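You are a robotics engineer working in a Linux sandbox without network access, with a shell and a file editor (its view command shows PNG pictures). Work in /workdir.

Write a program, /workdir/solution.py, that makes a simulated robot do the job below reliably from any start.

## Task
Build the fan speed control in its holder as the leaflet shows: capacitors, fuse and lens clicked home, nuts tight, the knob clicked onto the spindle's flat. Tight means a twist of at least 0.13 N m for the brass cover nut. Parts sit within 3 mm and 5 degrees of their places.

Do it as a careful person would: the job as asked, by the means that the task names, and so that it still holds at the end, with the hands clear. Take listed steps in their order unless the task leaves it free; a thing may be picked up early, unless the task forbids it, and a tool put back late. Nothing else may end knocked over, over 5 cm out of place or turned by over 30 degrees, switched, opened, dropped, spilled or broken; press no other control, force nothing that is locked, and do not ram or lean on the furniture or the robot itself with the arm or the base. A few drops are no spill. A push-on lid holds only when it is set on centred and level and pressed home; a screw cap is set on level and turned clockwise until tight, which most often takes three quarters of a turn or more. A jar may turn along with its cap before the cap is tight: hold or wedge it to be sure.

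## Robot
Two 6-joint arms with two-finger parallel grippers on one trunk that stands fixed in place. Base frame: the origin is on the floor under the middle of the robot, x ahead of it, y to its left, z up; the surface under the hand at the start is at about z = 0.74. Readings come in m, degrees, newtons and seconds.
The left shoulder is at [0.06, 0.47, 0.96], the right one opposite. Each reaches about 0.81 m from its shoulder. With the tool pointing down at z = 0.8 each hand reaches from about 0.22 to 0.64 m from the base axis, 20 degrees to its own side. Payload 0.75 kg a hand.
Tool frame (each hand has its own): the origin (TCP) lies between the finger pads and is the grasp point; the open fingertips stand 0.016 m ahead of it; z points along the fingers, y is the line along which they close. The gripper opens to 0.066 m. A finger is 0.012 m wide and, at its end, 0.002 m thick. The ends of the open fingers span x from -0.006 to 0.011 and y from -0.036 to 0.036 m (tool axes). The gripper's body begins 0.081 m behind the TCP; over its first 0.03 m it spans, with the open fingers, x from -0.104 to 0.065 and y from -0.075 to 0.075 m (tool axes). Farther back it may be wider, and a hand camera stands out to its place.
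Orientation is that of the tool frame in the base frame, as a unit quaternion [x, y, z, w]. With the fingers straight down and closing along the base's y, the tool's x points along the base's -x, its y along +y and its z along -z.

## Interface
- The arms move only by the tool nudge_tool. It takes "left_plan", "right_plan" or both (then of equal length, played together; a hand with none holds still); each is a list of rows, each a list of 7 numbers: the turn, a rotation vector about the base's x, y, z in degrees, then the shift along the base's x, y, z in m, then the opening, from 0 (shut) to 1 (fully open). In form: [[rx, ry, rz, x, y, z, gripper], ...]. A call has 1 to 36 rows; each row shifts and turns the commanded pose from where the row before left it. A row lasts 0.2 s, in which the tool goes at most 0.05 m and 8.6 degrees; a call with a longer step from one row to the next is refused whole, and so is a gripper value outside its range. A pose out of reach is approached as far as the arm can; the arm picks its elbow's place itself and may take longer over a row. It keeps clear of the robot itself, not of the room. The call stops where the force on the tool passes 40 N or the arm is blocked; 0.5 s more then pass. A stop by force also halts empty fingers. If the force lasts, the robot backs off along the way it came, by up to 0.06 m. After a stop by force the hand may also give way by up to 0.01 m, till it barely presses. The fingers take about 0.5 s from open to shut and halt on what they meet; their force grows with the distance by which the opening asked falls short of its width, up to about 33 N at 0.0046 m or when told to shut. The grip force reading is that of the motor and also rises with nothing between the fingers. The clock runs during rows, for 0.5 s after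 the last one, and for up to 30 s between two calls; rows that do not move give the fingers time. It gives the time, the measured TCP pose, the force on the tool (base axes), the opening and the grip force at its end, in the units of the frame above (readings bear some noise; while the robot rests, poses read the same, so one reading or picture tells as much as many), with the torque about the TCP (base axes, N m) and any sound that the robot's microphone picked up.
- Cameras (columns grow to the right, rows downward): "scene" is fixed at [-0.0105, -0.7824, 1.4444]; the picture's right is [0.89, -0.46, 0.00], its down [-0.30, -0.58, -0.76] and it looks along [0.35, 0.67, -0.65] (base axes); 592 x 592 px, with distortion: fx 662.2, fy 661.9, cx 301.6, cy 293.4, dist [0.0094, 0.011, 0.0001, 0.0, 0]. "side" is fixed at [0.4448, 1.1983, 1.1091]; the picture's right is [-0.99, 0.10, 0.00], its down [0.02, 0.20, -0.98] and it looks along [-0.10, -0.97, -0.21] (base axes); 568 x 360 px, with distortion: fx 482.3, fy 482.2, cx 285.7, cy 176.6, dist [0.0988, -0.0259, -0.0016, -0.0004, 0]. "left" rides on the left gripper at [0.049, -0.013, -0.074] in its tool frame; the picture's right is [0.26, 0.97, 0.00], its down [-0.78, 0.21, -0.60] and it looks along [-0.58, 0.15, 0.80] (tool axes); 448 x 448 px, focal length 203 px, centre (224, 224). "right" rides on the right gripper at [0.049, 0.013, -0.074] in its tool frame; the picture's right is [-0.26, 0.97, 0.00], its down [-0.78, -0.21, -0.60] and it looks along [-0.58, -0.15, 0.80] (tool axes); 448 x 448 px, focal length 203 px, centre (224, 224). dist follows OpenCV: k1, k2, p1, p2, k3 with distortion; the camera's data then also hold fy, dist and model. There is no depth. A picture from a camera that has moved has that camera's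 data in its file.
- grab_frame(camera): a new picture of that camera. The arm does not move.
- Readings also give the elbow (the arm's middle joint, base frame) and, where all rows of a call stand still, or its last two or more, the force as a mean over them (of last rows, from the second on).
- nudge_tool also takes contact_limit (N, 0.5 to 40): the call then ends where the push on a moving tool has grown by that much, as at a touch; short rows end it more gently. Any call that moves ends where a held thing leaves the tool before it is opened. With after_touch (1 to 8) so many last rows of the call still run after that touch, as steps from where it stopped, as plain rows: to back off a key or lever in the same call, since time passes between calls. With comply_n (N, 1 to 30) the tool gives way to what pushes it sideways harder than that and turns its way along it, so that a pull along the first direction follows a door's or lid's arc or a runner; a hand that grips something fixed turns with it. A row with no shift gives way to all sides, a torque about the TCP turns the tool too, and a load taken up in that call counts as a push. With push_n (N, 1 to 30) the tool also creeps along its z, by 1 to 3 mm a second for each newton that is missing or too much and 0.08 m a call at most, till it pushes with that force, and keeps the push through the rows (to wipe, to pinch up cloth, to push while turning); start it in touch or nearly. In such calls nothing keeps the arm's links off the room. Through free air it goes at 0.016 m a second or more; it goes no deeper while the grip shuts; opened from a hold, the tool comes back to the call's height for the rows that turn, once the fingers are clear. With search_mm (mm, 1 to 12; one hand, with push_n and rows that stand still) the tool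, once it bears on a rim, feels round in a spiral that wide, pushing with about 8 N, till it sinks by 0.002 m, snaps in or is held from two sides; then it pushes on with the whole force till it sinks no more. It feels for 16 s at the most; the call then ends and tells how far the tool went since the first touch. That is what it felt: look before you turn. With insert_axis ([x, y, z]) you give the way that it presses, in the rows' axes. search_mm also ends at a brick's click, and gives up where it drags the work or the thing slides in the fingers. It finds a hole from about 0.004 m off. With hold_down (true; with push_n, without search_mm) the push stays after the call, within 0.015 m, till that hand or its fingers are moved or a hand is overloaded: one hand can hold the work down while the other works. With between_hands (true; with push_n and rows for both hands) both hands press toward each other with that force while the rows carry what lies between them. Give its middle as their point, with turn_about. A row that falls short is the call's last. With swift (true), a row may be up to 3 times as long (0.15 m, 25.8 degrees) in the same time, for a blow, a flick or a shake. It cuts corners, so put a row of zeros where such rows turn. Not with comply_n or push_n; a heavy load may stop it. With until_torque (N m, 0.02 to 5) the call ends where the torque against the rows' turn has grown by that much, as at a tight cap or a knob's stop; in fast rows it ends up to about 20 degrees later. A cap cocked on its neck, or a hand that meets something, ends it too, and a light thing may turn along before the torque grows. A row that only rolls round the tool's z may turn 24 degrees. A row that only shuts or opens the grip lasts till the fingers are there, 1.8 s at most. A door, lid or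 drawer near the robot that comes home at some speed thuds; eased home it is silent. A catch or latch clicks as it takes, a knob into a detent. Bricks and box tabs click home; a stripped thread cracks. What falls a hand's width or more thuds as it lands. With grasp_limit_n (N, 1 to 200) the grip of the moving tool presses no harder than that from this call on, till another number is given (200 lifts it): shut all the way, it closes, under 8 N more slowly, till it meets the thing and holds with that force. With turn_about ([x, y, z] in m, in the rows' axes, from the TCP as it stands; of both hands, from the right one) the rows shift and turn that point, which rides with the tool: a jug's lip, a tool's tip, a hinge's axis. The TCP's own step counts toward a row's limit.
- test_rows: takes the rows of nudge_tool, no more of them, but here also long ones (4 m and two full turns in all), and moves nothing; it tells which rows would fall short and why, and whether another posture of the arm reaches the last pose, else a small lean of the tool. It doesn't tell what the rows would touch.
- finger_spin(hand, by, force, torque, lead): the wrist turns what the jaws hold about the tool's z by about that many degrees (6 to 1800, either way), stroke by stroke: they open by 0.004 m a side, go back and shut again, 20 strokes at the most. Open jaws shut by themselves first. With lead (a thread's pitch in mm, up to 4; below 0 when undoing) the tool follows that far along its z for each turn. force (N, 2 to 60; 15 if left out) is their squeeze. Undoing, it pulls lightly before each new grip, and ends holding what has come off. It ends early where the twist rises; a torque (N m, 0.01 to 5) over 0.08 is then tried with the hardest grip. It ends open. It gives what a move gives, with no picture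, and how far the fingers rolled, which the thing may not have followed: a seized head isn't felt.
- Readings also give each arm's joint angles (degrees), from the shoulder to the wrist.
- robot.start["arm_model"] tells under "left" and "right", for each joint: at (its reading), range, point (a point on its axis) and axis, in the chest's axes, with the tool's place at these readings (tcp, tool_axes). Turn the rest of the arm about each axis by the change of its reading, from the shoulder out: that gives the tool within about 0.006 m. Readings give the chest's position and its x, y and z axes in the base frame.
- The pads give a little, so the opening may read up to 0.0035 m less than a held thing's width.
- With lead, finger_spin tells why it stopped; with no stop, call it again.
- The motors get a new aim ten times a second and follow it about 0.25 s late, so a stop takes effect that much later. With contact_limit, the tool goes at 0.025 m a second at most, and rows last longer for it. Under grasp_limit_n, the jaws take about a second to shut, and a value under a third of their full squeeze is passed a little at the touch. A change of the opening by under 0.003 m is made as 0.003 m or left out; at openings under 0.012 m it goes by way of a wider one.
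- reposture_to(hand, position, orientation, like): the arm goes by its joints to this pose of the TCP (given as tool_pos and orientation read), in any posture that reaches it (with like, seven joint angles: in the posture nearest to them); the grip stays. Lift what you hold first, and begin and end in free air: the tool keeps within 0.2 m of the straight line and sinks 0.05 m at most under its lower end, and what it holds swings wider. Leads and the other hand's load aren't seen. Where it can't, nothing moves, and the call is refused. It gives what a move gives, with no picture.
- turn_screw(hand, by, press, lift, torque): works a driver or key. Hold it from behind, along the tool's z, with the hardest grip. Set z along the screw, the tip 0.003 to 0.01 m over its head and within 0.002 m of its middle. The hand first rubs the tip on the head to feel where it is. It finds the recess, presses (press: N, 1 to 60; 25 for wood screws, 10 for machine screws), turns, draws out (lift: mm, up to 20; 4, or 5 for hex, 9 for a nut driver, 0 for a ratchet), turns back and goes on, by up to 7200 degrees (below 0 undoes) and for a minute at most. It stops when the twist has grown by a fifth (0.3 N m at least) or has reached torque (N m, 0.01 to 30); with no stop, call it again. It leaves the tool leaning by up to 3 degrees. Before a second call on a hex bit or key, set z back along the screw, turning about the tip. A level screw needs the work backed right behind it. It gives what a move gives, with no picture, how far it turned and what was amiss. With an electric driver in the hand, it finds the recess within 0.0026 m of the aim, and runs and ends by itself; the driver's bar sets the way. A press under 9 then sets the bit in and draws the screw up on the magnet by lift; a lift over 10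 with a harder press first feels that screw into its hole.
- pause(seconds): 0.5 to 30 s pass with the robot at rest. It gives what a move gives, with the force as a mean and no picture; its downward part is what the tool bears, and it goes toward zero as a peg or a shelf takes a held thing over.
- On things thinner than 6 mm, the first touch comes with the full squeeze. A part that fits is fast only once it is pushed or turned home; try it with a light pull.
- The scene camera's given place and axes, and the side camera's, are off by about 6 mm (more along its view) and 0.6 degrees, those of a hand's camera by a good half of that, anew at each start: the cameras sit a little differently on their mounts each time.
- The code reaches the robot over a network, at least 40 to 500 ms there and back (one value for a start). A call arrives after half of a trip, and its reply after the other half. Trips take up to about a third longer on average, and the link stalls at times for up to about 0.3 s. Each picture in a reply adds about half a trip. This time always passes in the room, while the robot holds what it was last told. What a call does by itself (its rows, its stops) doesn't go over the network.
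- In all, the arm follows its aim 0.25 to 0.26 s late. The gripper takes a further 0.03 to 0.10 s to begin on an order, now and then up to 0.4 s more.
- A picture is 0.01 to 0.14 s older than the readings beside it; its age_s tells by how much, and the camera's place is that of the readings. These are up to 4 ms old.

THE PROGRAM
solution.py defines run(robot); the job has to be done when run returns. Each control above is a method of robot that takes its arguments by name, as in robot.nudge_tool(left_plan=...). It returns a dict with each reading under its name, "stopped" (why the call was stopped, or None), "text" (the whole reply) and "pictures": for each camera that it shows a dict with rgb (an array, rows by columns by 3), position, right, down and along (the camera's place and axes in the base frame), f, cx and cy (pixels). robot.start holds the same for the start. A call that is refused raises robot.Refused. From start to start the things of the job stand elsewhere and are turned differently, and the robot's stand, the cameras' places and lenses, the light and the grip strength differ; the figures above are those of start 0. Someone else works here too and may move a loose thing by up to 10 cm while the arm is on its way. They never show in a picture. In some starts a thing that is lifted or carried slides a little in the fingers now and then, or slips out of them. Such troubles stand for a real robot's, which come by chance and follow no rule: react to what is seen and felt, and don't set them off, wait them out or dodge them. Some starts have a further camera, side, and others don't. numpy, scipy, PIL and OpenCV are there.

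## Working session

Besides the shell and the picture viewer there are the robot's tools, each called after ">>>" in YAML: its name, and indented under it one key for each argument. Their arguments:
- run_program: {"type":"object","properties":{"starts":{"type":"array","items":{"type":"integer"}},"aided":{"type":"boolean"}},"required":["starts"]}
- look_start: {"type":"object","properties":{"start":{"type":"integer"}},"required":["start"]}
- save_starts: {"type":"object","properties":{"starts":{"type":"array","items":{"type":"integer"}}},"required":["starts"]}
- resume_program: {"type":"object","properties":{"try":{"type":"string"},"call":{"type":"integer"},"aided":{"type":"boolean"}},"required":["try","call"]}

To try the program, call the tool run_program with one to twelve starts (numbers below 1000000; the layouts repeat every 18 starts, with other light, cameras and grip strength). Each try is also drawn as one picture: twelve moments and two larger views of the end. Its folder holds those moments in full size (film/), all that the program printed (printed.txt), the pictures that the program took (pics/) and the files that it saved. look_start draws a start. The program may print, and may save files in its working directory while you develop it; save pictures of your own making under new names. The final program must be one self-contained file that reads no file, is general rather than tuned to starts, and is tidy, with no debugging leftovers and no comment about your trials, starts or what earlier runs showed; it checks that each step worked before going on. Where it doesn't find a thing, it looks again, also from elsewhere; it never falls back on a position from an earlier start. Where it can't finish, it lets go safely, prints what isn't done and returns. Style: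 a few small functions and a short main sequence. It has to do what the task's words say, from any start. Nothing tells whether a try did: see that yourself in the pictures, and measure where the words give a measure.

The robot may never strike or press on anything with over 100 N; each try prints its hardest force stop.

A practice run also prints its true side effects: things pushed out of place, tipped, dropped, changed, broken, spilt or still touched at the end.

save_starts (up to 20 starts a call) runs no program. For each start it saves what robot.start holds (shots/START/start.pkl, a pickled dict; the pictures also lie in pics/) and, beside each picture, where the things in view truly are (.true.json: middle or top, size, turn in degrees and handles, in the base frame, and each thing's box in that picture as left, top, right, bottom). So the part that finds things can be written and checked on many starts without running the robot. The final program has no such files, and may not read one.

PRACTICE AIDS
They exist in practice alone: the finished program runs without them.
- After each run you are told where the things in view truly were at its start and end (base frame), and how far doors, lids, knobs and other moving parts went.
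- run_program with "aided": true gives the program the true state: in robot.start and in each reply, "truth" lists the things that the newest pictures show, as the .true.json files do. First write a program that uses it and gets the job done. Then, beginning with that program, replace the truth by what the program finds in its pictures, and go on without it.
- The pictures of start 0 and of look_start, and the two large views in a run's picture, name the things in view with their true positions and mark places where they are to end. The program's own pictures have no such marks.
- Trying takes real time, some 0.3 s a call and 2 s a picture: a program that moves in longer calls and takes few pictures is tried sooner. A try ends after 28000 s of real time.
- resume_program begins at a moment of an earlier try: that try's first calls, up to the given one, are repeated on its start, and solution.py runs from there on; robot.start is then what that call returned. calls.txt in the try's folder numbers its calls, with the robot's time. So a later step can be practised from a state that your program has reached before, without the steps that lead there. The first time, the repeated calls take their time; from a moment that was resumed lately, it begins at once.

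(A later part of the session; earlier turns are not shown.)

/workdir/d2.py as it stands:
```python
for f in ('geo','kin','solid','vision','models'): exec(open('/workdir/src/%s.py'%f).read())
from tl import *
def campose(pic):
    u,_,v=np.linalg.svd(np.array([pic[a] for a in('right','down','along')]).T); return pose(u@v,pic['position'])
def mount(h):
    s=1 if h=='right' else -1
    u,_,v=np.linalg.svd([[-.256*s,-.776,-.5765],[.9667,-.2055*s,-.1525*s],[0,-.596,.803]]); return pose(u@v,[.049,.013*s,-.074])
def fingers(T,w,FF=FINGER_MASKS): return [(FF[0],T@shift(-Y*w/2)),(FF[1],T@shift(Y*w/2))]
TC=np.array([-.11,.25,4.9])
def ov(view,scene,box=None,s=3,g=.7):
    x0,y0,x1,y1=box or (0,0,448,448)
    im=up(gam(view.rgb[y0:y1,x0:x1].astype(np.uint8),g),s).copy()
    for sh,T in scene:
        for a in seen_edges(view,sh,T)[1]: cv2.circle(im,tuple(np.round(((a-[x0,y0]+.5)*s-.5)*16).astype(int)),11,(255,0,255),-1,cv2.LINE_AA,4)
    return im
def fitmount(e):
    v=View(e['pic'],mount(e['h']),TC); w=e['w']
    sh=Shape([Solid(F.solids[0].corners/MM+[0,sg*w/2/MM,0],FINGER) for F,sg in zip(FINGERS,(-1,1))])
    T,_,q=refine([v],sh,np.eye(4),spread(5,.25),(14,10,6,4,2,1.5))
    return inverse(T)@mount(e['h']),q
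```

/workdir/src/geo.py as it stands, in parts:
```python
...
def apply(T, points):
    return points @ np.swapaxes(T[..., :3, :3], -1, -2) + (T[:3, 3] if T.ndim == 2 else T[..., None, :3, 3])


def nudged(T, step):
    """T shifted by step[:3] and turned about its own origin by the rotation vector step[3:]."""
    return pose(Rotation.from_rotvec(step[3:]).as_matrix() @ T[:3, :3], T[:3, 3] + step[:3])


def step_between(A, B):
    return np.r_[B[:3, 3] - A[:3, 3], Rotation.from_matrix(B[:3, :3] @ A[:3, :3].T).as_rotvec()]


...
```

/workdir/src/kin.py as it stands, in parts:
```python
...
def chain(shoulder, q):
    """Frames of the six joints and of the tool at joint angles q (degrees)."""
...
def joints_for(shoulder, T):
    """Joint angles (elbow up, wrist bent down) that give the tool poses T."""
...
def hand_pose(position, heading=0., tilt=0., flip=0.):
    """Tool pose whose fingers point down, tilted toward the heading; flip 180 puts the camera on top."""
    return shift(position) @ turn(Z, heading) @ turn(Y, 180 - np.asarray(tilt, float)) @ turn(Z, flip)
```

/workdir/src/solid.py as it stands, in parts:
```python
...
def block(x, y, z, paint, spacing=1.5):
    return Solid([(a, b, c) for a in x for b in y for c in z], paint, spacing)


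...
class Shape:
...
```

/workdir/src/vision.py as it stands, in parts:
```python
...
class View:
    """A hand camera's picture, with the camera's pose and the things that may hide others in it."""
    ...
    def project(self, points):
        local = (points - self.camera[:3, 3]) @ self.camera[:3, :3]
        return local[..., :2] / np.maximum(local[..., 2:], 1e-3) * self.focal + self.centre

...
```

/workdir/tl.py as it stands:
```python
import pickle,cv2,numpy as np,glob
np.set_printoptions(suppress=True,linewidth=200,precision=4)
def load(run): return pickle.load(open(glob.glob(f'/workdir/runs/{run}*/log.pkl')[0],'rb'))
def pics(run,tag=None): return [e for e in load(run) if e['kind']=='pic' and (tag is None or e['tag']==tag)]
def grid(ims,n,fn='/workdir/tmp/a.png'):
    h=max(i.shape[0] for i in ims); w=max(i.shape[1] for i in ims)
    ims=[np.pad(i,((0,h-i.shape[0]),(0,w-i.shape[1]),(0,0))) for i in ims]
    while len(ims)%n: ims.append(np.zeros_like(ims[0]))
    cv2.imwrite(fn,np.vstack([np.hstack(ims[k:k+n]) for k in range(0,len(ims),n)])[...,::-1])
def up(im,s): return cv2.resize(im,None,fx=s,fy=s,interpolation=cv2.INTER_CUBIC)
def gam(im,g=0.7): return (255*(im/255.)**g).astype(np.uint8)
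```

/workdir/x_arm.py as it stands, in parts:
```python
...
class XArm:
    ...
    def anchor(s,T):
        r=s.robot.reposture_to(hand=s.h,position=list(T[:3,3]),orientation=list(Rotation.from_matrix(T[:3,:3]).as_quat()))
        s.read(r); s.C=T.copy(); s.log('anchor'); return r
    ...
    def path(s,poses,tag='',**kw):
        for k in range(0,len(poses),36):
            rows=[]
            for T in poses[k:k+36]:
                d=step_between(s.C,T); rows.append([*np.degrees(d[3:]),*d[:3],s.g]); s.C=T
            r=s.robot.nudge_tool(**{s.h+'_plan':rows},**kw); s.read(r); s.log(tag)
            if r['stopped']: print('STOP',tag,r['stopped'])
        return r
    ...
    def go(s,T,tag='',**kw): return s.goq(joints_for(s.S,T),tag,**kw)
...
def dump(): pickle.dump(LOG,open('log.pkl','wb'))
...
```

```bash
cd /workdir && cat > tmp/k7.py <<'E'
from d2 import *
np.set_printoptions(precision=2,formatter={'float':lambda x:'%5.2f'%x})
L=[e for e in load('006_start0') if e['kind']=='it']
for e in L[:28]: print(e['it'],'e',e['e'],'dc',e['D']+e['m']-e['D0'],'m',e['m'],'D',e['D'])
E
./py tmp/k7.py
```

```text
0 e [ 0.07 -0.32 -1.08 -1.12 -0.15  0.79] dc [ 0.13 -2.20 -0.82 -0.70 -0.42  0.52] m [-0.02 -0.36 -1.10 -1.06 -0.31  0.88] D [ 0.24 -1.86 -1.08 -0.35 -0.09  0.30]
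1 e [ 0.09  0.04  0.02 -0.05  0.16 -0.10] dc [ 0.12  1.40  0.00  0.00  0.50  0.00] m [ 0.07  0.04 -0.26 -0.03  0.40  0.46] D [ 0.30 -0.50 -0.82 -0.32  0.00 -0.16]
2 e [ 0.03 -0.00  0.28 -0.02 -0.25 -0.56] dc [ 0.03  0.00  1.00  0.00 -0.34 -0.80] m [ 0.01  0.18 -0.14  0.04  0.04 -0.77] D [ 0.31 -0.68  0.33 -0.36 -0.38 -0.19]
3 e [ 0.02 -0.18  0.43 -0.06 -0.28  0.21] dc [ 0.00 -1.36  0.46 -0.05 -0.31  0.70] m [ 0.03 -0.10  0.88 -0.05 -0.59  0.22] D [ 0.28 -1.94 -0.10 -0.37 -0.10  0.29]
4 e [-0.02 -0.08 -0.46 -0.01  0.31 -0.02] dc [ 0.00 -0.08 -1.43  0.00  0.41  0.00] m [ 0.03 -0.24 -0.27 -0.17 -0.05  0.35] D [ 0.25 -1.78 -1.26 -0.20  0.36 -0.06]
5 e [-0.05  0.16 -0.19  0.15  0.36 -0.36] dc [-0.45  1.43 -0.19  0.60  0.39 -0.50] m [-0.01  0.03 -0.15  0.58  0.51 -0.52] D [-0.19 -0.37 -1.30 -0.18  0.24 -0.04]
6 e [-0.04  0.14 -0.03 -0.43 -0.15  0.16] dc [-0.04  0.14 -0.03 -0.62 -0.49  0.48] m [ 0.01  0.13 -0.15 -0.47 -0.22  0.27] D [-0.23 -0.36 -1.19 -0.33 -0.03  0.18]
0 e [-0.09  1.51 -1.69  0.21  0.89 -0.87] dc [-0.12  1.51 -1.69  0.36  1.16 -1.08] m [-0.03  1.44 -1.25  0.07  0.50 -0.21] D [-0.32 -0.28 -1.63 -0.03  0.64 -0.70]
1 e [-0.06  0.08 -0.44  0.15  0.40 -0.66] dc [-0.06  0.08 -0.44  0.15  0.40 -0.66] m [-0.01  0.35 -0.89  0.06  0.86 -0.61] D [-0.38 -0.55 -1.18  0.06  0.17 -0.75]
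2 e [-0.06 -0.27  0.45  0.09 -0.47 -0.05] dc [-0.09 -1.49  1.53  0.09 -0.67  0.00] m [-0.11  0.02  0.09  0.25 -0.16 -0.16] D [-0.36 -2.06  0.26 -0.10 -0.34 -0.59]
3 e [ 0.05 -0.29  0.36 -0.16 -0.31  0.11] dc [ 0.72 -0.32  0.36 -0.39 -0.31  0.00] m [ 0.04 -0.31  0.89 -0.38 -0.56 -0.26] D [ 0.32 -2.06 -0.27 -0.10 -0.09 -0.33]
4 e [ 0.01  0.03 -0.53  0.22  0.25  0.37] dc [ 0.00  1.54 -1.44  0.23  0.51  0.87] m [ 0.05  0.02 -0.25  0.28  0.07  0.37] D [ 0.28 -0.55 -1.45 -0.15  0.35  0.17]
5 e [-0.04  0.00 -0.27 -0.06  0.18 -0.00] dc [-0.67  0.00 -0.27  0.00  0.18  0.00] m [ 0.01 -0.01 -0.07 -0.40  0.10  0.56] D [-0.40 -0.54 -1.65  0.25  0.43 -0.39]
6 e [-0.04  0.01 -0.20  0.35  0.08 -0.57] dc [-0.07  0.00 -0.20 -0.06  0.08 -0.92] m [-0.10  0.01 -0.52  0.18  0.19 -0.61] D [-0.37 -0.55 -1.33  0.02  0.32 -0.71]
0 e [ 1.01 -1.26  2.93 -0.55 -0.30  2.37] dc [ 1.71 -2.78  3.99 -0.67 -0.72  3.25] m [ 1.05 -1.30  2.78 -0.74 -0.31  2.58] D [ 0.28 -2.03 -0.12  0.08 -0.09 -0.04]
1 e [-0.05  0.04  0.15  0.18  0.01 -0.21] dc [-0.70  1.52  0.15  0.12  0.00 -0.88] m [-0.06  0.14  0.21  0.25 -0.03 -0.58] D [-0.36 -0.65 -0.18 -0.05 -0.05 -0.35]
2 e [ 0.01 -0.10 -0.06 -0.07  0.04  0.36] dc [ 0.00 -1.48 -1.21  0.06  0.00  0.66] m [-0.11  0.04 -0.53  0.32 -0.14  0.05] D [-0.25 -2.17 -0.86 -0.31  0.09  0.26]
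3 e [ 0.12 -0.14  0.47 -0.39  0.18  0.31] dc [ 0.65 -0.17  1.15 -0.42  0.41  0.31] m [ 0.03 -0.34  0.40 -0.51  0.31  0.75] D [ 0.37 -2.00 -0.11 -0.23  0.20 -0.18]
4 e [ 0.09  0.20  0.07  0.12 -0.12 -0.45] dc [ 0.09  1.55  0.07  0.29 -0.41 -0.61] m [-0.05 -0.04  0.20  0.17 -0.58 -0.48] D [ 0.51 -0.41 -0.24 -0.10  0.37 -0.31]
5 e [ 0.14  0.25 -0.13 -0.05  0.46  0.03] dc [ 0.17  0.28 -0.75  0.00  0.28  0.00] m [ 0.20  0.31 -0.02  0.22  0.54 -0.18] D [ 0.48 -0.45 -0.97 -0.32  0.12 -0.14]
6 e [-0.06 -0.07 -0.11 -0.27 -0.08  0.21] dc [-0.90 -1.62 -0.11 -0.17  0.18  0.16] m [-0.09 -0.15 -0.02 -0.34  0.21  0.10] D [-0.33 -1.92 -1.07 -0.15  0.08 -0.08]
0 e [-0.84  0.39 -1.34  0.41 -1.47 -0.73] dc [-0.84  1.86 -1.34  0.46 -1.50 -0.97] m [-0.78  0.52 -1.32  0.32 -1.41 -0.58] D [-0.38 -0.57 -1.09 -0.01 -0.01 -0.46]
1 e [-0.06 -0.13 -0.02  0.09 -0.06 -0.15] dc [-0.06 -1.47  0.00  0.09 -0.06  0.00] m [-0.06 -0.01 -0.10  0.19 -0.13 -0.30] D [-0.38 -2.04 -0.98 -0.11  0.07 -0.16]
2 e [ 0.00 -0.12  0.09 -0.10  0.07  0.15] dc [ 0.00 -0.12  0.83 -0.14  0.13  0.24] m [ 0.00 -0.21  0.20 -0.46  0.06  0.65] D [-0.38 -1.94 -0.36  0.21  0.13 -0.57]
3 e [ 0.00  0.09 -0.12  0.36  0.01 -0.50] dc [ 0.00  1.46 -0.85  0.04  0.00 -0.38] m [-0.04  0.06 -0.14  0.22  0.29 -0.45] D [-0.35 -0.54 -1.06  0.03 -0.15 -0.51]
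4 e [ 0.04  0.04  0.02  0.14 -0.27 -0.05] dc [ 0.87  0.04  0.00  0.14 -0.05  0.00] m [ 0.02  0.09  0.04  0.20 -0.58 -0.07] D [ 0.50 -0.59 -1.10 -0.02  0.38 -0.44]
5 e [ 0.01 -0.05 -0.02 -0.06  0.31  0.02] dc [ 0.00 -1.41  0.00  0.00  0.07  0.00] m [ 0.20 -0.25 -0.13  0.25  0.17 -0.42] D [ 0.30 -1.74 -0.97 -0.27  0.27 -0.02]
6 e [-0.19  0.20  0.11 -0.30  0.14  0.44] dc [-0.86  1.36  0.73  0.18  0.14 -0.11] m [-0.29  0.02  0.16  0.03  0.03  0.12] D [-0.28 -0.41 -0.40 -0.13  0.38 -0.25]
```

```bash
cd /workdir && cat > tmp/k7.py <<'E'
from d2 import *
np.set_printoptions(precision=2,formatter={'float':lambda x:'%5.2f'%x})
S=np.array([.06,-.47,.96])
L=[e for e in load('006_start0') if e['kind']=='move' and e['h']=='right']
for a,e in list(zip(L,L[1:]))[:22]: 
    d=step_between(chain(S,e['q'])[6],e['T'])*[1e3,1e3,1e3,57.3,57.3,57.3]
    print('dc',e['qc']-a['qc'],'m',e['q']-a['q'],'D',e['qc']-e['q'],'T-FK',d)
D=np.array([step_between(chain(S,e['q'])[6],e['T'])*[1e3,1e3,1e3,57.3,57.3,57.3] for e in L]); print(D.mean(0),D.std(0))
E
./py tmp/k7.py; sed -n 8,14p runs/006_start0/calls.txt
```

```text
dc [58.25 46.31 -34.68 -53.23 -21.88 89.17] m [57.80 45.20 -33.30 -52.40 -22.00 88.20] D [ 0.08  0.05 -1.33 -0.83  0.02  0.81] T-FK [ 0.17 -0.26 -0.61 -0.04 -0.04 -0.06]
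dc [ 0.13 -2.20 -0.82 -0.70 -0.42  0.52] m [ 0.00 -0.30 -1.00 -1.10 -0.30  0.90] D [ 0.21 -1.85 -1.15 -0.43 -0.10  0.43] T-FK [ 0.51  0.18  0.44  0.12 -0.09 -0.07]
dc [ 0.12  1.40  0.00  0.00  0.50  0.00] m [ 0.00  0.00 -0.30  0.10  0.40  0.40] D [ 0.34 -0.45 -0.85 -0.53 -0.00  0.03] T-FK [ 0.15  0.38  0.05  0.03 -0.15  0.01]
dc [ 0.03 -0.00  1.00  0.00 -0.34 -0.80] m [ 0.00  0.20 -0.10 -0.20 -0.10 -0.60] D [ 0.36 -0.65  0.25 -0.33 -0.24 -0.17] T-FK [-0.25  0.14  0.08 -0.03 -0.00 -0.07]
dc [ 0.00 -1.36  0.46 -0.05 -0.31  0.70] m [ 0.10 -0.10  0.80  0.10 -0.40  0.10] D [ 0.26 -1.91 -0.09 -0.48 -0.16  0.43] T-FK [ 0.32  0.05 -0.10  0.07 -0.07 -0.02]
dc [ 0.00 -0.08 -1.43  0.00  0.41 -0.00] m [ 0.00 -0.20 -0.40 -0.10  0.00  0.30] D [ 0.26 -1.79 -1.12 -0.38  0.25  0.13] T-FK [-0.08 -0.11 -0.38  0.02 -0.07  0.04]
dc [-0.45  1.43 -0.19  0.60  0.39 -0.50] m [ 0.00  0.00  0.00  0.50  0.50 -0.40] D [-0.19 -0.35 -1.31 -0.28  0.14  0.03] T-FK [ 0.20  0.41  0.12  0.08 -0.07  0.07]
dc [-0.04  0.14 -0.03 -0.62 -0.49  0.48] m [ 0.00  0.10 -0.10 -0.50 -0.30  0.30] D [-0.22 -0.32 -1.25 -0.40 -0.05  0.21] T-FK [ 0.20  0.34  0.06  0.02 -0.06  0.03]
dc [-0.12  1.51 -1.69  0.36  1.16 -1.08] m [ 0.00  1.50 -1.40  0.00  0.60 -0.30] D [-0.34 -0.30 -1.54 -0.04  0.51 -0.57] T-FK [-0.04 -0.08 -0.34  0.11  0.04 -0.02]
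dc [-0.06  0.08 -0.44  0.15  0.40 -0.66] m [ 0.00  0.40 -0.90  0.20  0.80 -0.70] D [-0.41 -0.62 -1.08 -0.09  0.11 -0.53] T-FK [ 0.32 -0.29  0.44  0.12 -0.11 -0.07]
dc [-0.09 -1.49  1.53  0.09 -0.67  0.00] m [-0.10  0.00  0.10  0.20 -0.20 -0.10] D [-0.40 -2.12  0.34 -0.20 -0.36 -0.43] T-FK [ 0.31 -0.48  0.24  0.05 -0.07 -0.09]
dc [ 0.72 -0.32  0.36 -0.39 -0.31 -0.00] m [ 0.00 -0.40  0.90 -0.30 -0.50 -0.40] D [ 0.33 -2.03 -0.19 -0.29 -0.17 -0.03] T-FK [ 0.13 -0.04 -0.39  0.09 -0.09 -0.07]
dc [-0.00  1.54 -1.44  0.23  0.51  0.87] m [ 0.00  0.00 -0.10  0.00 -0.10  0.70] D [ 0.33 -0.49 -1.53 -0.05  0.44  0.14] T-FK [-0.38  0.27 -0.25 -0.02  0.06 -0.04]
dc [-0.67 -0.00 -0.27  0.00  0.18 -0.00] m [ 0.00  0.00 -0.20 -0.10  0.30  0.30] D [-0.34 -0.49 -1.61  0.05  0.33 -0.16] T-FK [-0.17  0.53 -0.34  0.08 -0.11  0.06]
dc [-0.07 -0.00 -0.20 -0.06  0.08 -0.92] m [-0.10  0.10 -0.50  0.00  0.10 -0.40] D [-0.32 -0.59 -1.31 -0.01  0.31 -0.68] T-FK [-0.40  0.34  0.31  0.03 -0.03  0.06]
dc [ 1.71 -2.78  3.99 -0.67 -0.72  3.25] m [ 1.10 -1.40  2.90 -0.70 -0.40  2.50] D [ 0.29 -1.97 -0.21  0.02 -0.01  0.07] T-FK [ 0.25  0.19  0.14  0.03 -0.07 -0.09]
dc [-0.70  1.52  0.15  0.12 -0.00 -0.88] m [ 0.00  0.20  0.10  0.20  0.10 -0.50] D [-0.41 -0.66 -0.16 -0.06 -0.11 -0.31] T-FK [ 0.34 -0.16 -0.07  0.05  0.00 -0.03]
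dc [ 0.00 -1.48 -1.21  0.06  0.00  0.66] m [-0.20  0.00 -0.50  0.40 -0.20  0.00] D [-0.21 -2.14 -0.88 -0.40  0.09  0.35] T-FK [-0.14  0.33 -0.08  0.01 -0.06  0.02]
dc [ 0.65 -0.17  1.15 -0.42  0.41  0.31] m [ 0.00 -0.40  0.40 -0.40  0.20  0.70] D [ 0.44 -1.91 -0.12 -0.42  0.30 -0.04] T-FK [-0.15  0.13 -0.35 -0.12 -0.13 -0.01]
dc [ 0.09  1.55  0.07  0.29 -0.41 -0.61] m [ 0.10  0.00  0.30 -0.10 -0.50 -0.30] D [ 0.43 -0.36 -0.35 -0.03  0.40 -0.35] T-FK [ 0.67 -0.11  0.07  0.04  0.02 -0.10]
dc [ 0.17  0.28 -0.75  0.00  0.28 -0.00] m [ 0.10  0.30  0.00  0.30  0.40 -0.40] D [ 0.51 -0.38 -1.11 -0.33  0.28  0.05] T-FK [ 0.14  0.14  0.24  0.08 -0.06 -0.21]
dc [-0.90 -1.62 -0.11 -0.17  0.18  0.16] m [-0.10 -0.10 -0.10 -0.30  0.30  0.20] D [-0.29 -1.91 -1.12 -0.20  0.16  0.01] T-FK [-0.00  0.17  0.29  0.02 -0.07 -0.06]
[ 0.10  0.10  0.02  0.04 -0.04 -0.04] [ 0.24  0.25  0.31  0.05  0.05  0.07]
8 14.5 s nudge_tool
9 15.9 s nudge_tool
10 17.3 s nudge_tool
11 18.8 s nudge_tool
12 20.1 s nudge_tool
13 21.6 s nudge_tool
14 22.9 s nudge_tool
```

```bash
cd /workdir && cat > tmp/e7.py <<'E'
def run(robot):
    np.set_printoptions(precision=2,formatter={'float':lambda x:'%5.2f'%x})
    R=XArm(robot,'right'); R.anchor(hand_pose([0.33,-0.45,0.98])); A=R
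    P=hand_pose([.42,-.05,.9],0,45,0); A.go(P)
    def rep(tag,n,step,rows=1,**kw):
        print(tag)
        for k in range(n):
            T0=A.T; q0=joints_for(A.S,T0); C=A.C
            A.path([nudged(C,np.array(step)*(i+1)/rows) for i in range(rows)],tag,**kw)
            print('  m',joints_for(A.S,A.T)-q0,'D',joints_for(A.S,A.C)-joints_for(A.S,A.T),'dT',step_between(T0,A.T)*[1e3,1e3,1e3,57.3,57.3,57.3])
    rep('zero',4,[0]*6); rep('zero5',4,[0]*6,5)
    rep('tiny',6,[1e-5,0,0,0,0,0]); rep('tiny8',6,[1e-5,0,0,0,0,0],8)
    rep('z',14,[0,0,.001,0,0,0]); rep('z slow',8,[0,0,.001,0,0,0],10)
    rep('y',12,[0,.0005,0,0,0,0])
    dump()
E
./mk src/geo.py src/kin.py x_arm.py tmp/e7.py
```

```text
157 solution.py
```

>>> run_program:
  starts: [0]
  aided: true

```text
start 0: the program ran to its end; ended at 86 s after 56 calls; force stops 0; side effects: none; picture: runs/007_start0/film.png
truly, at the start (base frame, m): white contact disc middle [0.331, 0.109, 0.744], turned 63.0 degrees; wiper spindle middle [0.313, -0.277, 0.781], turned 120.0 degrees; pressure spring middle [0.466, -0.449, 0.748], turned -44.0 degrees; cream cover middle [0.468, 0.299, 0.763], turned 19.0 degrees; red film capacitor middle [0.258, -0.293, 0.745], turned 155.0 degrees; yellow film capacitor middle [0.296, -0.087, 0.746], turned 49.0 degrees; blue film capacitor middle [0.323, -0.168, 0.747], turned 113.0 degrees; porcelain fuse carrier middle [0.412, -0.508, 0.746], turned -106.0 degrees; brass cover nut middle [0.293, -0.433, 0.749], turned -112.0 degrees; brass cover nut middle [0.445, -0.26, 0.749], turned 38.0 degrees; red lamp lens middle [0.486, -0.341, 0.747], turned -94.0 degrees; black pointer knob middle [0.339, -0.477, 0.756], turned -93.0 degrees; speed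 control base middle [0.415, -0.07, 0.779], turned -90.0 degrees; speed control leaflet middle [0.567, -0.07, 0.887], turned -88.0 degrees; speed control parts board middle [0.368, -0.339, 0.751], turned -80.0 degrees
truly, at the end (base frame, m): white contact disc middle [0.331, 0.109, 0.744], turned 63.0 degrees; wiper spindle middle [0.313, -0.277, 0.781], turned 120.0 degrees; pressure spring middle [0.466, -0.449, 0.748], turned -44.0 degrees; cream cover middle [0.468, 0.299, 0.763], turned 19.0 degrees; red film capacitor middle [0.258, -0.293, 0.745], turned 155.0 degrees; yellow film capacitor middle [0.296, -0.087, 0.746], turned 49.0 degrees; blue film capacitor middle [0.323, -0.168, 0.747], turned 113.0 degrees; porcelain fuse carrier middle [0.412, -0.508, 0.746], turned -106.0 degrees; brass cover nut middle [0.293, -0.433, 0.749], turned -112.0 degrees; brass cover nut middle [0.445, -0.26, 0.749], turned 38.0 degrees; red lamp lens middle [0.486, -0.341, 0.747], turned -94.0 degrees; black pointer knob middle [0.339, -0.477, 0.756], turned -93.0 degrees; speed control base middle [0.415, -0.07, 0.779], turned -90.0 degrees; speed control leaflet middle [0.567, -0.07, 0.887], turned -88.0 degrees; speed control parts board middle [0.368, -0.339, 0.751], turned -80.0 degrees
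truly, parts that move: light switch rocker turns from -7 (shut) to 7 (open) degrees: 7 at the start, 7 to 7 on the way, 7 at the end
 0.60  1.20  0.00  0.00  0.00]
z slow
  m [ 0.01 -0.09  0.07 -0.18 -0.19  0.18] D [-0.00 -1.68 -0.99 -0.10  0.27 -0.53] dT [ 0.20  0.50  0.80  0.21 -0.15  0.09]
  m [-0.01 -0.07 -0.07  0.08  0.04 -0.25] D [ 0.00 -1.70 -0.98 -0.09  0.32 -0.43] dT [ 0.10  0.20  0.90 -0.04  0.00  0.11]
  m [ 0.00 -0.02 -0.10  0.07  0.07 -0.11] D [ 0.00 -1.76 -0.94 -0.07  0.34 -0.46] dT [ 0.10  0.20  0.60  0.00  0.00  0.00]
  m [-0.03 -0.15  0.06  0.24  0.13 -0.27] D [ 0.04 -1.70 -1.06 -0.23  0.30 -0.33] dT [-0.30 -0.80  0.60 -0.11  0.15 -0.04]
  m [-0.04  0.02 -0.25  0.13  0.11 -0.25] D [ 0.08 -1.80 -0.88 -0.27  0.27 -0.23] dT [ 0.60  0.40  1.00  0.00  0.00  0.00]
  m [ 0.07 -0.09 -0.05  0.09  0.18  0.01] D [ 0.01 -1.79 -0.90 -0.28  0.19 -0.38] dT [-0.50  0.10  1.00  0.04 -0.00 -0.11]
  m [-0.04 -0.04 -0.08  0.06  0.00 -0.25] D [ 0.06 -1.84 -0.88 -0.25  0.28 -0.28] dT [ 0.40  0.10  0.70 -0.04  0.00  0.11]
  m [ 0.03 -0.14  0.02  0.02  0.04  0.07] D [ 0.03 -1.78 -0.96 -0.19  0.34 -0.50] dT [-0.20  0.10  1.20  0.15 -0.04 -0.06]
y
  m [ 0.03 -0.03  0.05 -0.14 -0.03  0.01] D [ 0.03 -1.66 -1.15 -0.01  0.43 -0.54] dT [ 0.00  0.10  0.30 -0.04 -0.10  0.11]
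  m [ 0.00  0.00 -0.20  0.12  0.17 -0.08] D [ 0.06 -1.59 -1.09 -0.10  0.31 -0.50] dT [ 0.20  0.30  0.90  0.04 -0.00 -0.11]
  m [ 0.00  0.01 -0.09  0.04  0.05 -0.07] D [ 0.08 -1.52 -1.14 -0.11  0.32 -0.46] dT [ 0.10  0.20  0.30  0.00  0.00  0.00]
  m [-0.04 -0.05 -0.12  0.23  0.12 -0.16] D [ 0.15 -1.40 -1.16 -0.30  0.26 -0.33] dT [ 0.10 -0.10  0.70  0.04  0.10 -0.11]
  m [-0.01 -0.00 -0.35  0.07  0.11 -0.22] D [ 0.18 -1.32 -0.94 -0.34  0.20 -0.15] dT [ 0.70  1.10  1.90  0.11 -0.11  0.04]
  m [ 0.00  0.00 -0.09  0.05  0.06 -0.08] D [ 0.21 -1.24 -0.99 -0.35  0.20 -0.10] dT [ 0.10  0.20  0.40  0.00  0.00  0.00]
  m [ 0.03  0.01 -0.09  0.04  0.07 -0.05] D [ 0.21 -1.17 -1.04 -0.36  0.19 -0.09] dT [-0.10  0.30  0.30  0.00  0.00  0.00]
  m [ 0.01  0.00 -0.07  0.04  0.05 -0.06] D [ 0.23 -1.10 -1.11 -0.37  0.20 -0.07] dT [ 0.00  0.20  0.30  0.00  0.00  0.00]
  m [ 0.01 -0.09  0.10 -0.14 -0.10  0.14] D [ 0.24 -0.93 -1.35 -0.20  0.36 -0.25] dT [ 0.00  0.10  0.50  0.11 -0.11  0.04]
  m [ 0.01  0.06 -0.21  0.09  0.14 -0.03] D [ 0.26 -0.91 -1.28 -0.25  0.27 -0.26] dT [ 0.20  0.40  0.50  0.04 -0.00 -0.11]
  m [-0.03 -0.05 -0.10  0.09 -0.03 -0.13] D [ 0.32 -0.78 -1.31 -0.30  0.36 -0.17] dT [ 0.30  0.40  0.90  0.11  0.00  0.04]
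  m [ 0.08  0.08 -0.24 -0.09  0.31  0.08] D [ 0.26 -0.78 -1.21 -0.18  0.11 -0.28] dT [ 0.10  0.40  0.80 -0.06 -0.15 -0.15]
```

```bash
cd /workdir && head -40 runs/007_start0/printed.txt
```

```text
zero
  m [ 0.03  0.09 -0.01 -0.38 -0.06  0.20] D [ 0.07 -0.19 -1.22 -0.51  0.08  0.35] dT [ 0.50  0.40 -0.10 -0.04 -0.25  0.11]
  m [ 0.00  0.03 -0.07  0.03  0.03 -0.04] D [ 0.07 -0.22 -1.15 -0.54  0.05  0.40] dT [ 0.10  0.20  0.10  0.00  0.00  0.00]
  m [-0.01  0.01 -0.05  0.02  0.02 -0.04] D [ 0.08 -0.23 -1.10 -0.56  0.03  0.43] dT [ 0.10  0.10  0.10  0.00  0.00  0.00]
  m [ 0.00 -0.05  0.12 -0.19 -0.19  0.10] D [ 0.08 -0.18 -1.22 -0.37  0.22  0.33] dT [ 0.10  0.20  0.10  0.06 -0.10  0.15]
zero5
  m [ 0.03  0.05 -0.13  0.06  0.11  0.04] D [ 0.05 -0.23 -1.09 -0.43  0.11  0.30] dT [ 0.00  0.30  0.20  0.04 -0.00 -0.11]
  m [ 0.01  0.04 -0.10  0.04  0.04 -0.05] D [ 0.05 -0.27 -0.99 -0.46  0.07  0.35] dT [ 0.10  0.30  0.10  0.00  0.00  0.00]
  m [-0.02 -0.03  0.03 -0.01 -0.12  0.03] D [ 0.07 -0.25 -1.02 -0.45  0.19  0.32] dT [ 0.10  0.20  0.10  0.11  0.00  0.04]
  m [-0.01 -0.02  0.02  0.00 -0.00 -0.01] D [ 0.07 -0.22 -1.04 -0.45  0.19  0.32] dT [ 0.00 -0.10  0.10  0.00  0.00  0.00]
tiny
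  m [-0.01  0.02 -0.04  0.01  0.01 -0.02] D [ 0.08 -0.24 -1.00 -0.47  0.19  0.34] dT [ 0.10  0.10  0.00  0.00  0.00  0.00]
  m [ 0.03  0.09 -0.17  0.06  0.22  0.00] D [ 0.04 -0.34 -0.83 -0.53 -0.03  0.34] dT [ 0.00  0.10  0.00 -0.06 -0.00 -0.15]
  m [ 0.01  0.01 -0.03  0.01  0.01 -0.01] D [ 0.03 -0.35 -0.81 -0.53 -0.04  0.34] dT [ 0.00  0.10  0.00  0.00  0.00  0.00]
  m [-0.04 -0.07  0.13 -0.05 -0.21 -0.03] D [ 0.07 -0.28 -0.94 -0.48  0.17  0.37] dT [ 0.10  0.00  0.00  0.06  0.00  0.15]
  m [ 0.01  0.01 -0.03  0.01  0.01 -0.01] D [ 0.07 -0.29 -0.91 -0.49  0.15  0.38] dT [ 0.00  0.10  0.00  0.00  0.00  0.00]
  m [ 0.00  0.00  0.00  0.00  0.00  0.00] D [ 0.07 -0.29 -0.91 -0.49  0.15  0.37] dT [ 0.00  0.00  0.00  0.00  0.00  0.00]
tiny8
  m [ 0.03  0.10 -0.11 -0.13  0.03  0.10] D [ 0.03 -0.40 -0.81 -0.36  0.12  0.27] dT [ 0.20  0.50 -0.10  0.00 -0.11  0.00]
  m [ 0.01  0.01 -0.03  0.01  0.01 -0.01] D [ 0.02 -0.41 -0.78 -0.37  0.11  0.28] dT [ 0.00  0.10  0.00  0.00  0.00  0.00]
  m [ 0.00  0.01  0.00 -0.01 -0.01  0.01] D [ 0.02 -0.42 -0.79 -0.36  0.12  0.26] dT [ 0.00  0.00 -0.10  0.00  0.00  0.00]
  m [-0.01  0.03 -0.04  0.00 -0.00 -0.01] D [ 0.03 -0.45 -0.75 -0.36  0.12  0.27] dT [ 0.10  0.10 -0.10  0.00  0.00  0.00]
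  m [ 0.01  0.01 -0.03  0.01  0.01 -0.01] D [ 0.02 -0.46 -0.73 -0.37  0.11  0.27] dT [ 0.00  0.10  0.00  0.00  0.00  0.00]
  m [ 0.00  0.01  0.00 -0.01 -0.01  0.01] D [ 0.02 -0.47 -0.73 -0.36  0.11  0.26] dT [ 0.00  0.00 -0.10  0.00  0.00  0.00]
z
  m [ 0.00  0.00  0.00  0.00  0.00  0.00] D [ 0.02 -0.56 -0.78 -0.27  0.20  0.11] dT [ 0.00  0.00  0.00  0.00  0.00  0.00]
  m [ 0.01  0.02 -0.03  0.02  0.16  0.05] D [ 0.01 -0.67 -0.81 -0.20  0.13 -0.08] dT [ 0.00 -0.40  0.00 -0.06 -0.00 -0.15]
  m [ 0.01  0.01 -0.03  0.01  0.01 -0.01] D [ 0.01 -0.78 -0.83 -0.11  0.20 -0.22] dT [ 0.00  0.10  0.00  0.00  0.00  0.00]
  m [-0.00  0.02 -0.05  0.16  0.16 -0.06] D [ 0.01 -0.89 -0.84 -0.19  0.13 -0.31] dT [-0.20 -0.40 -0.20 -0.06  0.10 -0.15]
  m [-0.02 -0.04 -0.01  0.16  0.01 -0.15] D [ 0.03 -0.94 -0.88 -0.26  0.21 -0.31] dT [-0.10 -0.10  0.10 -0.00  0.11 -0.00]
  m [ 0.02  0.02  0.00 -0.15  0.01  0.12] D [ 0.01 -1.05 -0.94 -0.02  0.29 -0.58] dT [ 0.10  0.10  0.10  0.00 -0.11  0.00]
  m [-0.02 -0.00 -0.02  0.16  0.10 -0.17] D [ 0.03 -1.13 -0.98 -0.09  0.27 -0.55] dT [-0.10 -0.40 -0.10 -0.11  0.11 -0.04]
  m [-0.03 -0.04  0.04  0.19  0.03 -0.29] D [ 0.06 -1.18 -1.08 -0.19  0.33 -0.41] dT [-0.20 -0.50 -0.20 -0.15  0.15  0.06]
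  m [ 0.04  0.04 -0.15  0.22  0.30 -0.25] D [ 0.02 -1.31 -0.99 -0.32  0.12 -0.30] dT [-0.40 -0.20  0.10 -0.21  0.11 -0.09]
  m [-0.00 -0.05  0.06 -0.01 -0.01  0.02] D [ 0.02 -1.35 -1.11 -0.22  0.22 -0.46] dT [-0.10 -0.20  0.10  0.00  0.00  0.00]
  m [ 0.02 -0.05  0.04  0.01  0.08 -0.14] D [-0.00 -1.39 -1.21 -0.13  0.23 -0.46] dT [-0.20 -0.30  0.20 -0.15  0.00  0.06]
  m [-0.01  0.01 -0.10  0.06  0.05 -0.10] D [ 0.01 -1.48 -1.17 -0.10  0.27 -0.51] dT [ 0.20  0.20  0.40  0.00  0.00  0.00]
  m [-0.01  0.04 -0.19  0.29  0.29 -0.36] D [ 0.02 -1.61 -1.05 -0.30  0.07 -0.30] dT [-0.10 -0.30  0.20 -0.21  0.15 -0.09]
  m [ 0.01 -0.01 -0.25  0.15  0.17 -0.24] D [ 0.00 -1.69 -0.86 -0.37 -0.01 -0.20] dT [ 0.20  0.60  1.20  0.00  0.00  0.00]
z slow
```

```bash
cd /workdir && cat > tmp/v1.py <<'E'
from d2 import *
P=pics('004')
ims=[]
for tag in ('disc','cover'):
    for e in P:
        if e['tag']==tag:
            ims.append(up(gam(e['pic']['rgb']),2) if tag=='cover' else up(gam(e['pic']['rgb'][60:284,110:334]),4))
grid(ims,2)
E
./py tmp/v1.py
```

```text
(no output)
```

View /workdir/tmp/a.png

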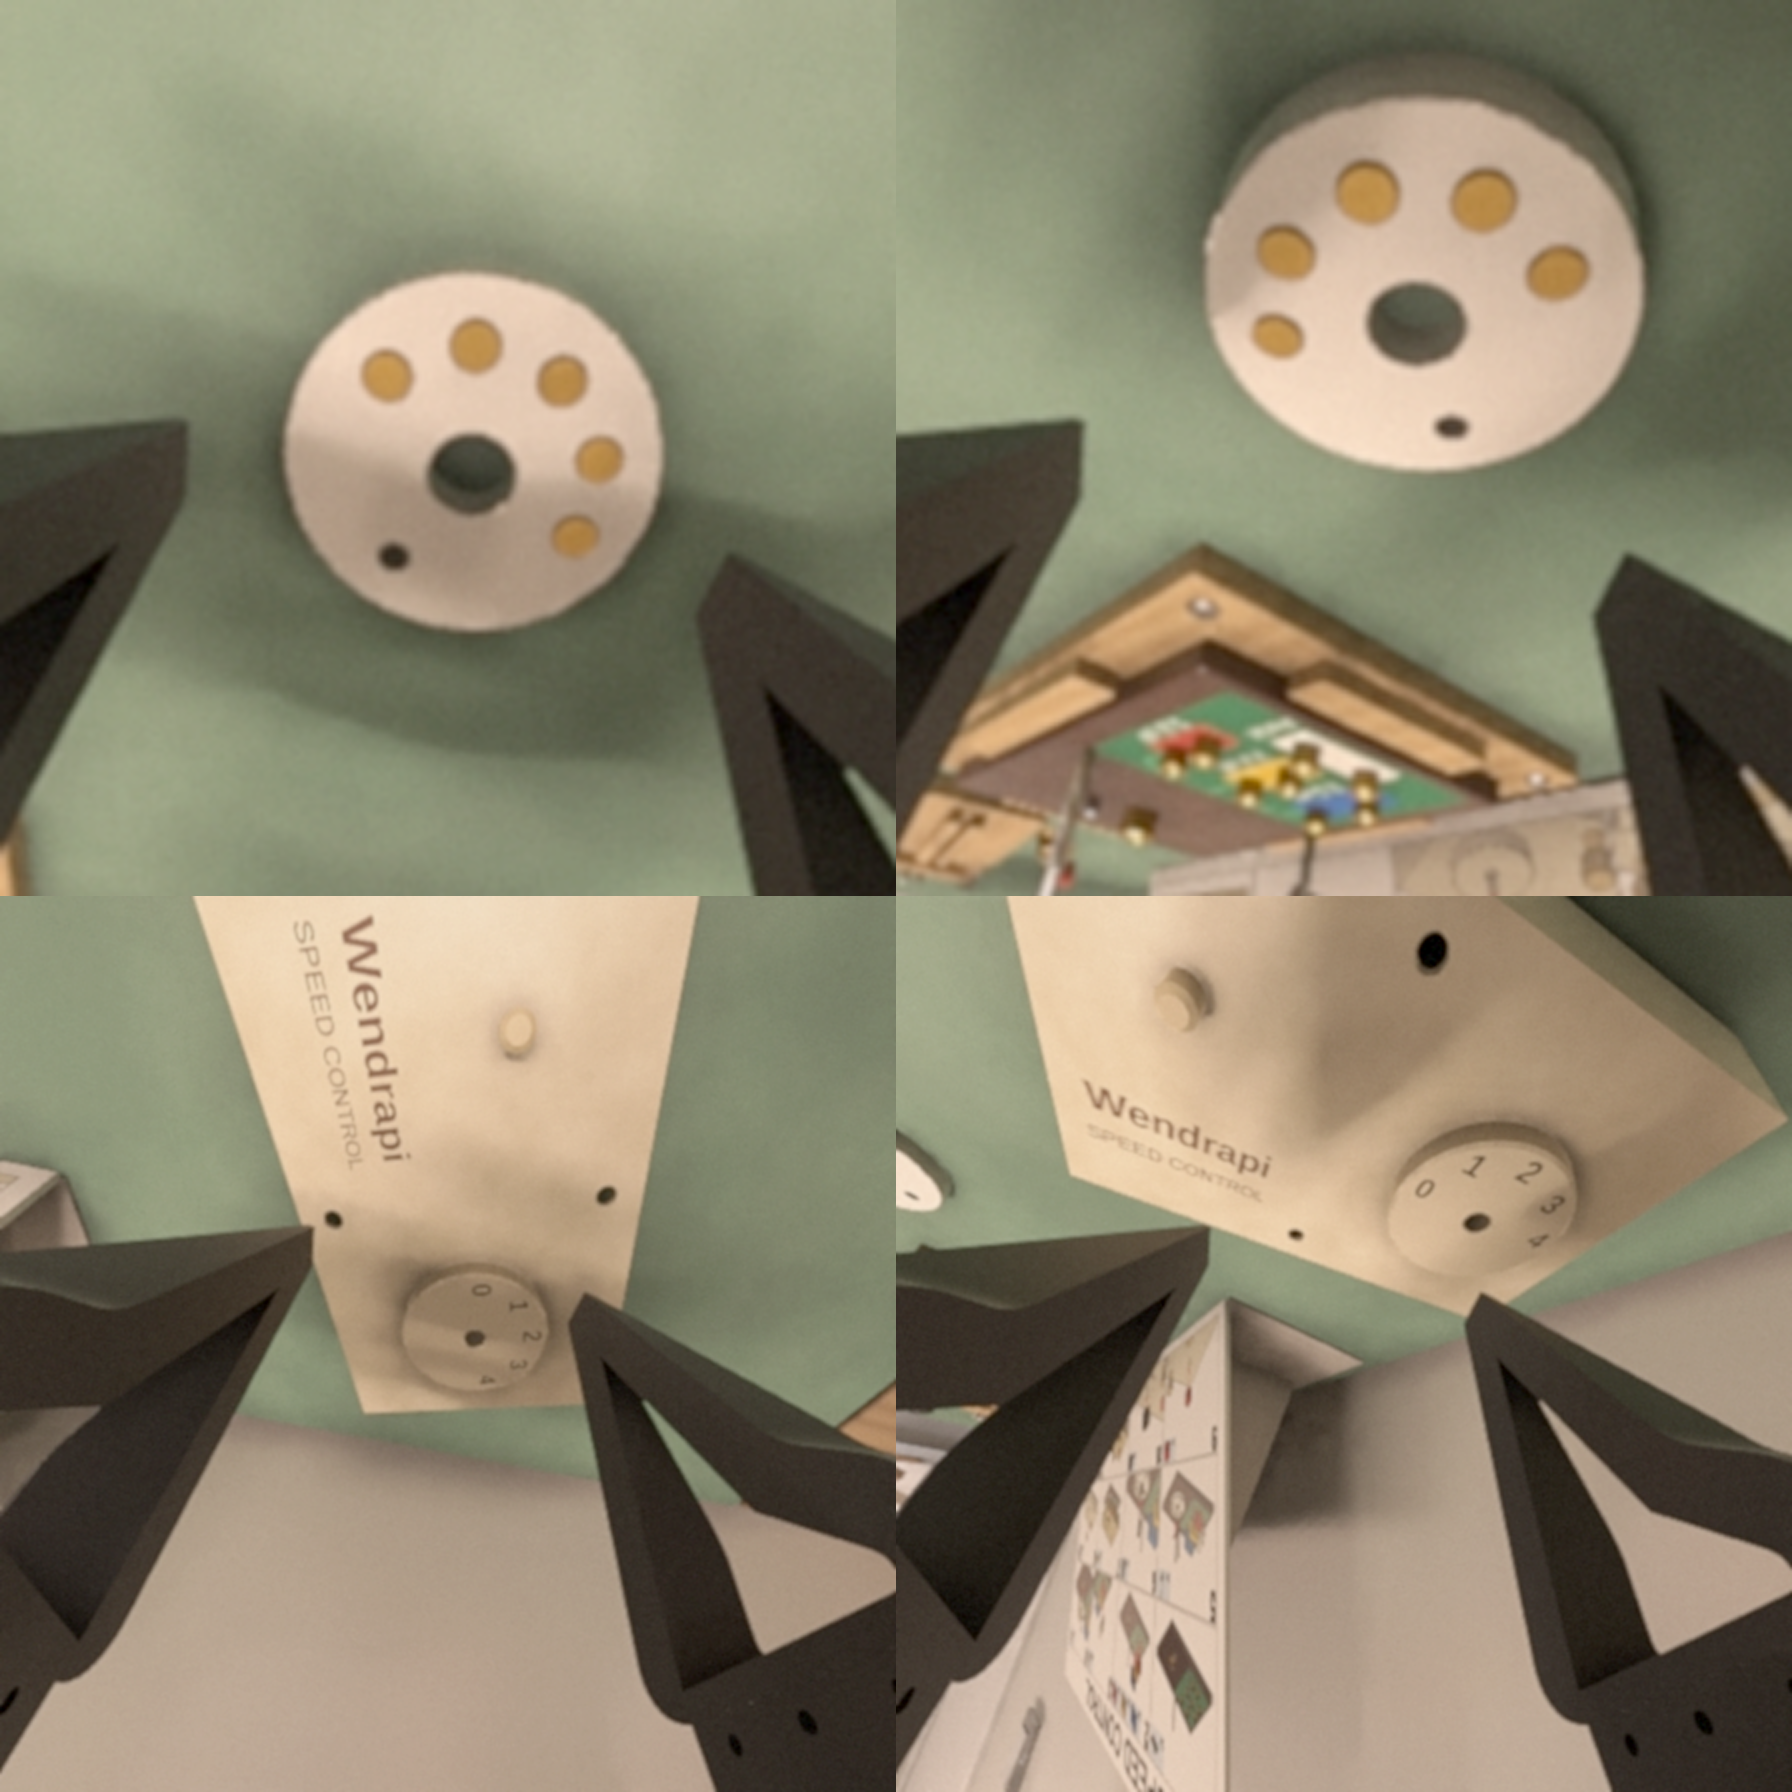

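```bash
cd /workdir && cat > tmp/v1.py <<'E'
from d2 import *
L=load('005_start13'); ims=[]
OUT=pickle.load(open('tmp/kc.pkl','rb'))
BODY=Shape([block((-104,-58),(-22,22),(-128,-83),BLACK),block((-60,-15),(-22,22),(-135,-100),BLACK),block((-22,22),(-75,75),(-100,-81),BLACK),block((-30,30),(-42,42),(-150,-95),BLACK),block((20,65),(-5,31),(-100,-70),BLACK),block((-28,28),(-32,32),(-225,-150),BLACK)])
for o,e in zip(L,L[1:]):
    if o['kind']=='other':
        v=View(e['pic'],e['T']@OUT['005_start13','left'][0],TC)
        im=up(gam(e['pic']['rgb'],.5),2).copy()
        for sh,T in [(BODY,o['T'])]+fingers(o['T'],o['w'],FINGERS):
            for a in v.project(apply(T,sh.edges[:,0])): cv2.circle(im,tuple(np.round(a*2).astype(int)),1,(255,0,255),-1)
        ims.append(im[100:896,100:800])
grid([ims[0],ims[2],ims[4]],3)
E
./py tmp/v1.py
```

```text
(no output)
```

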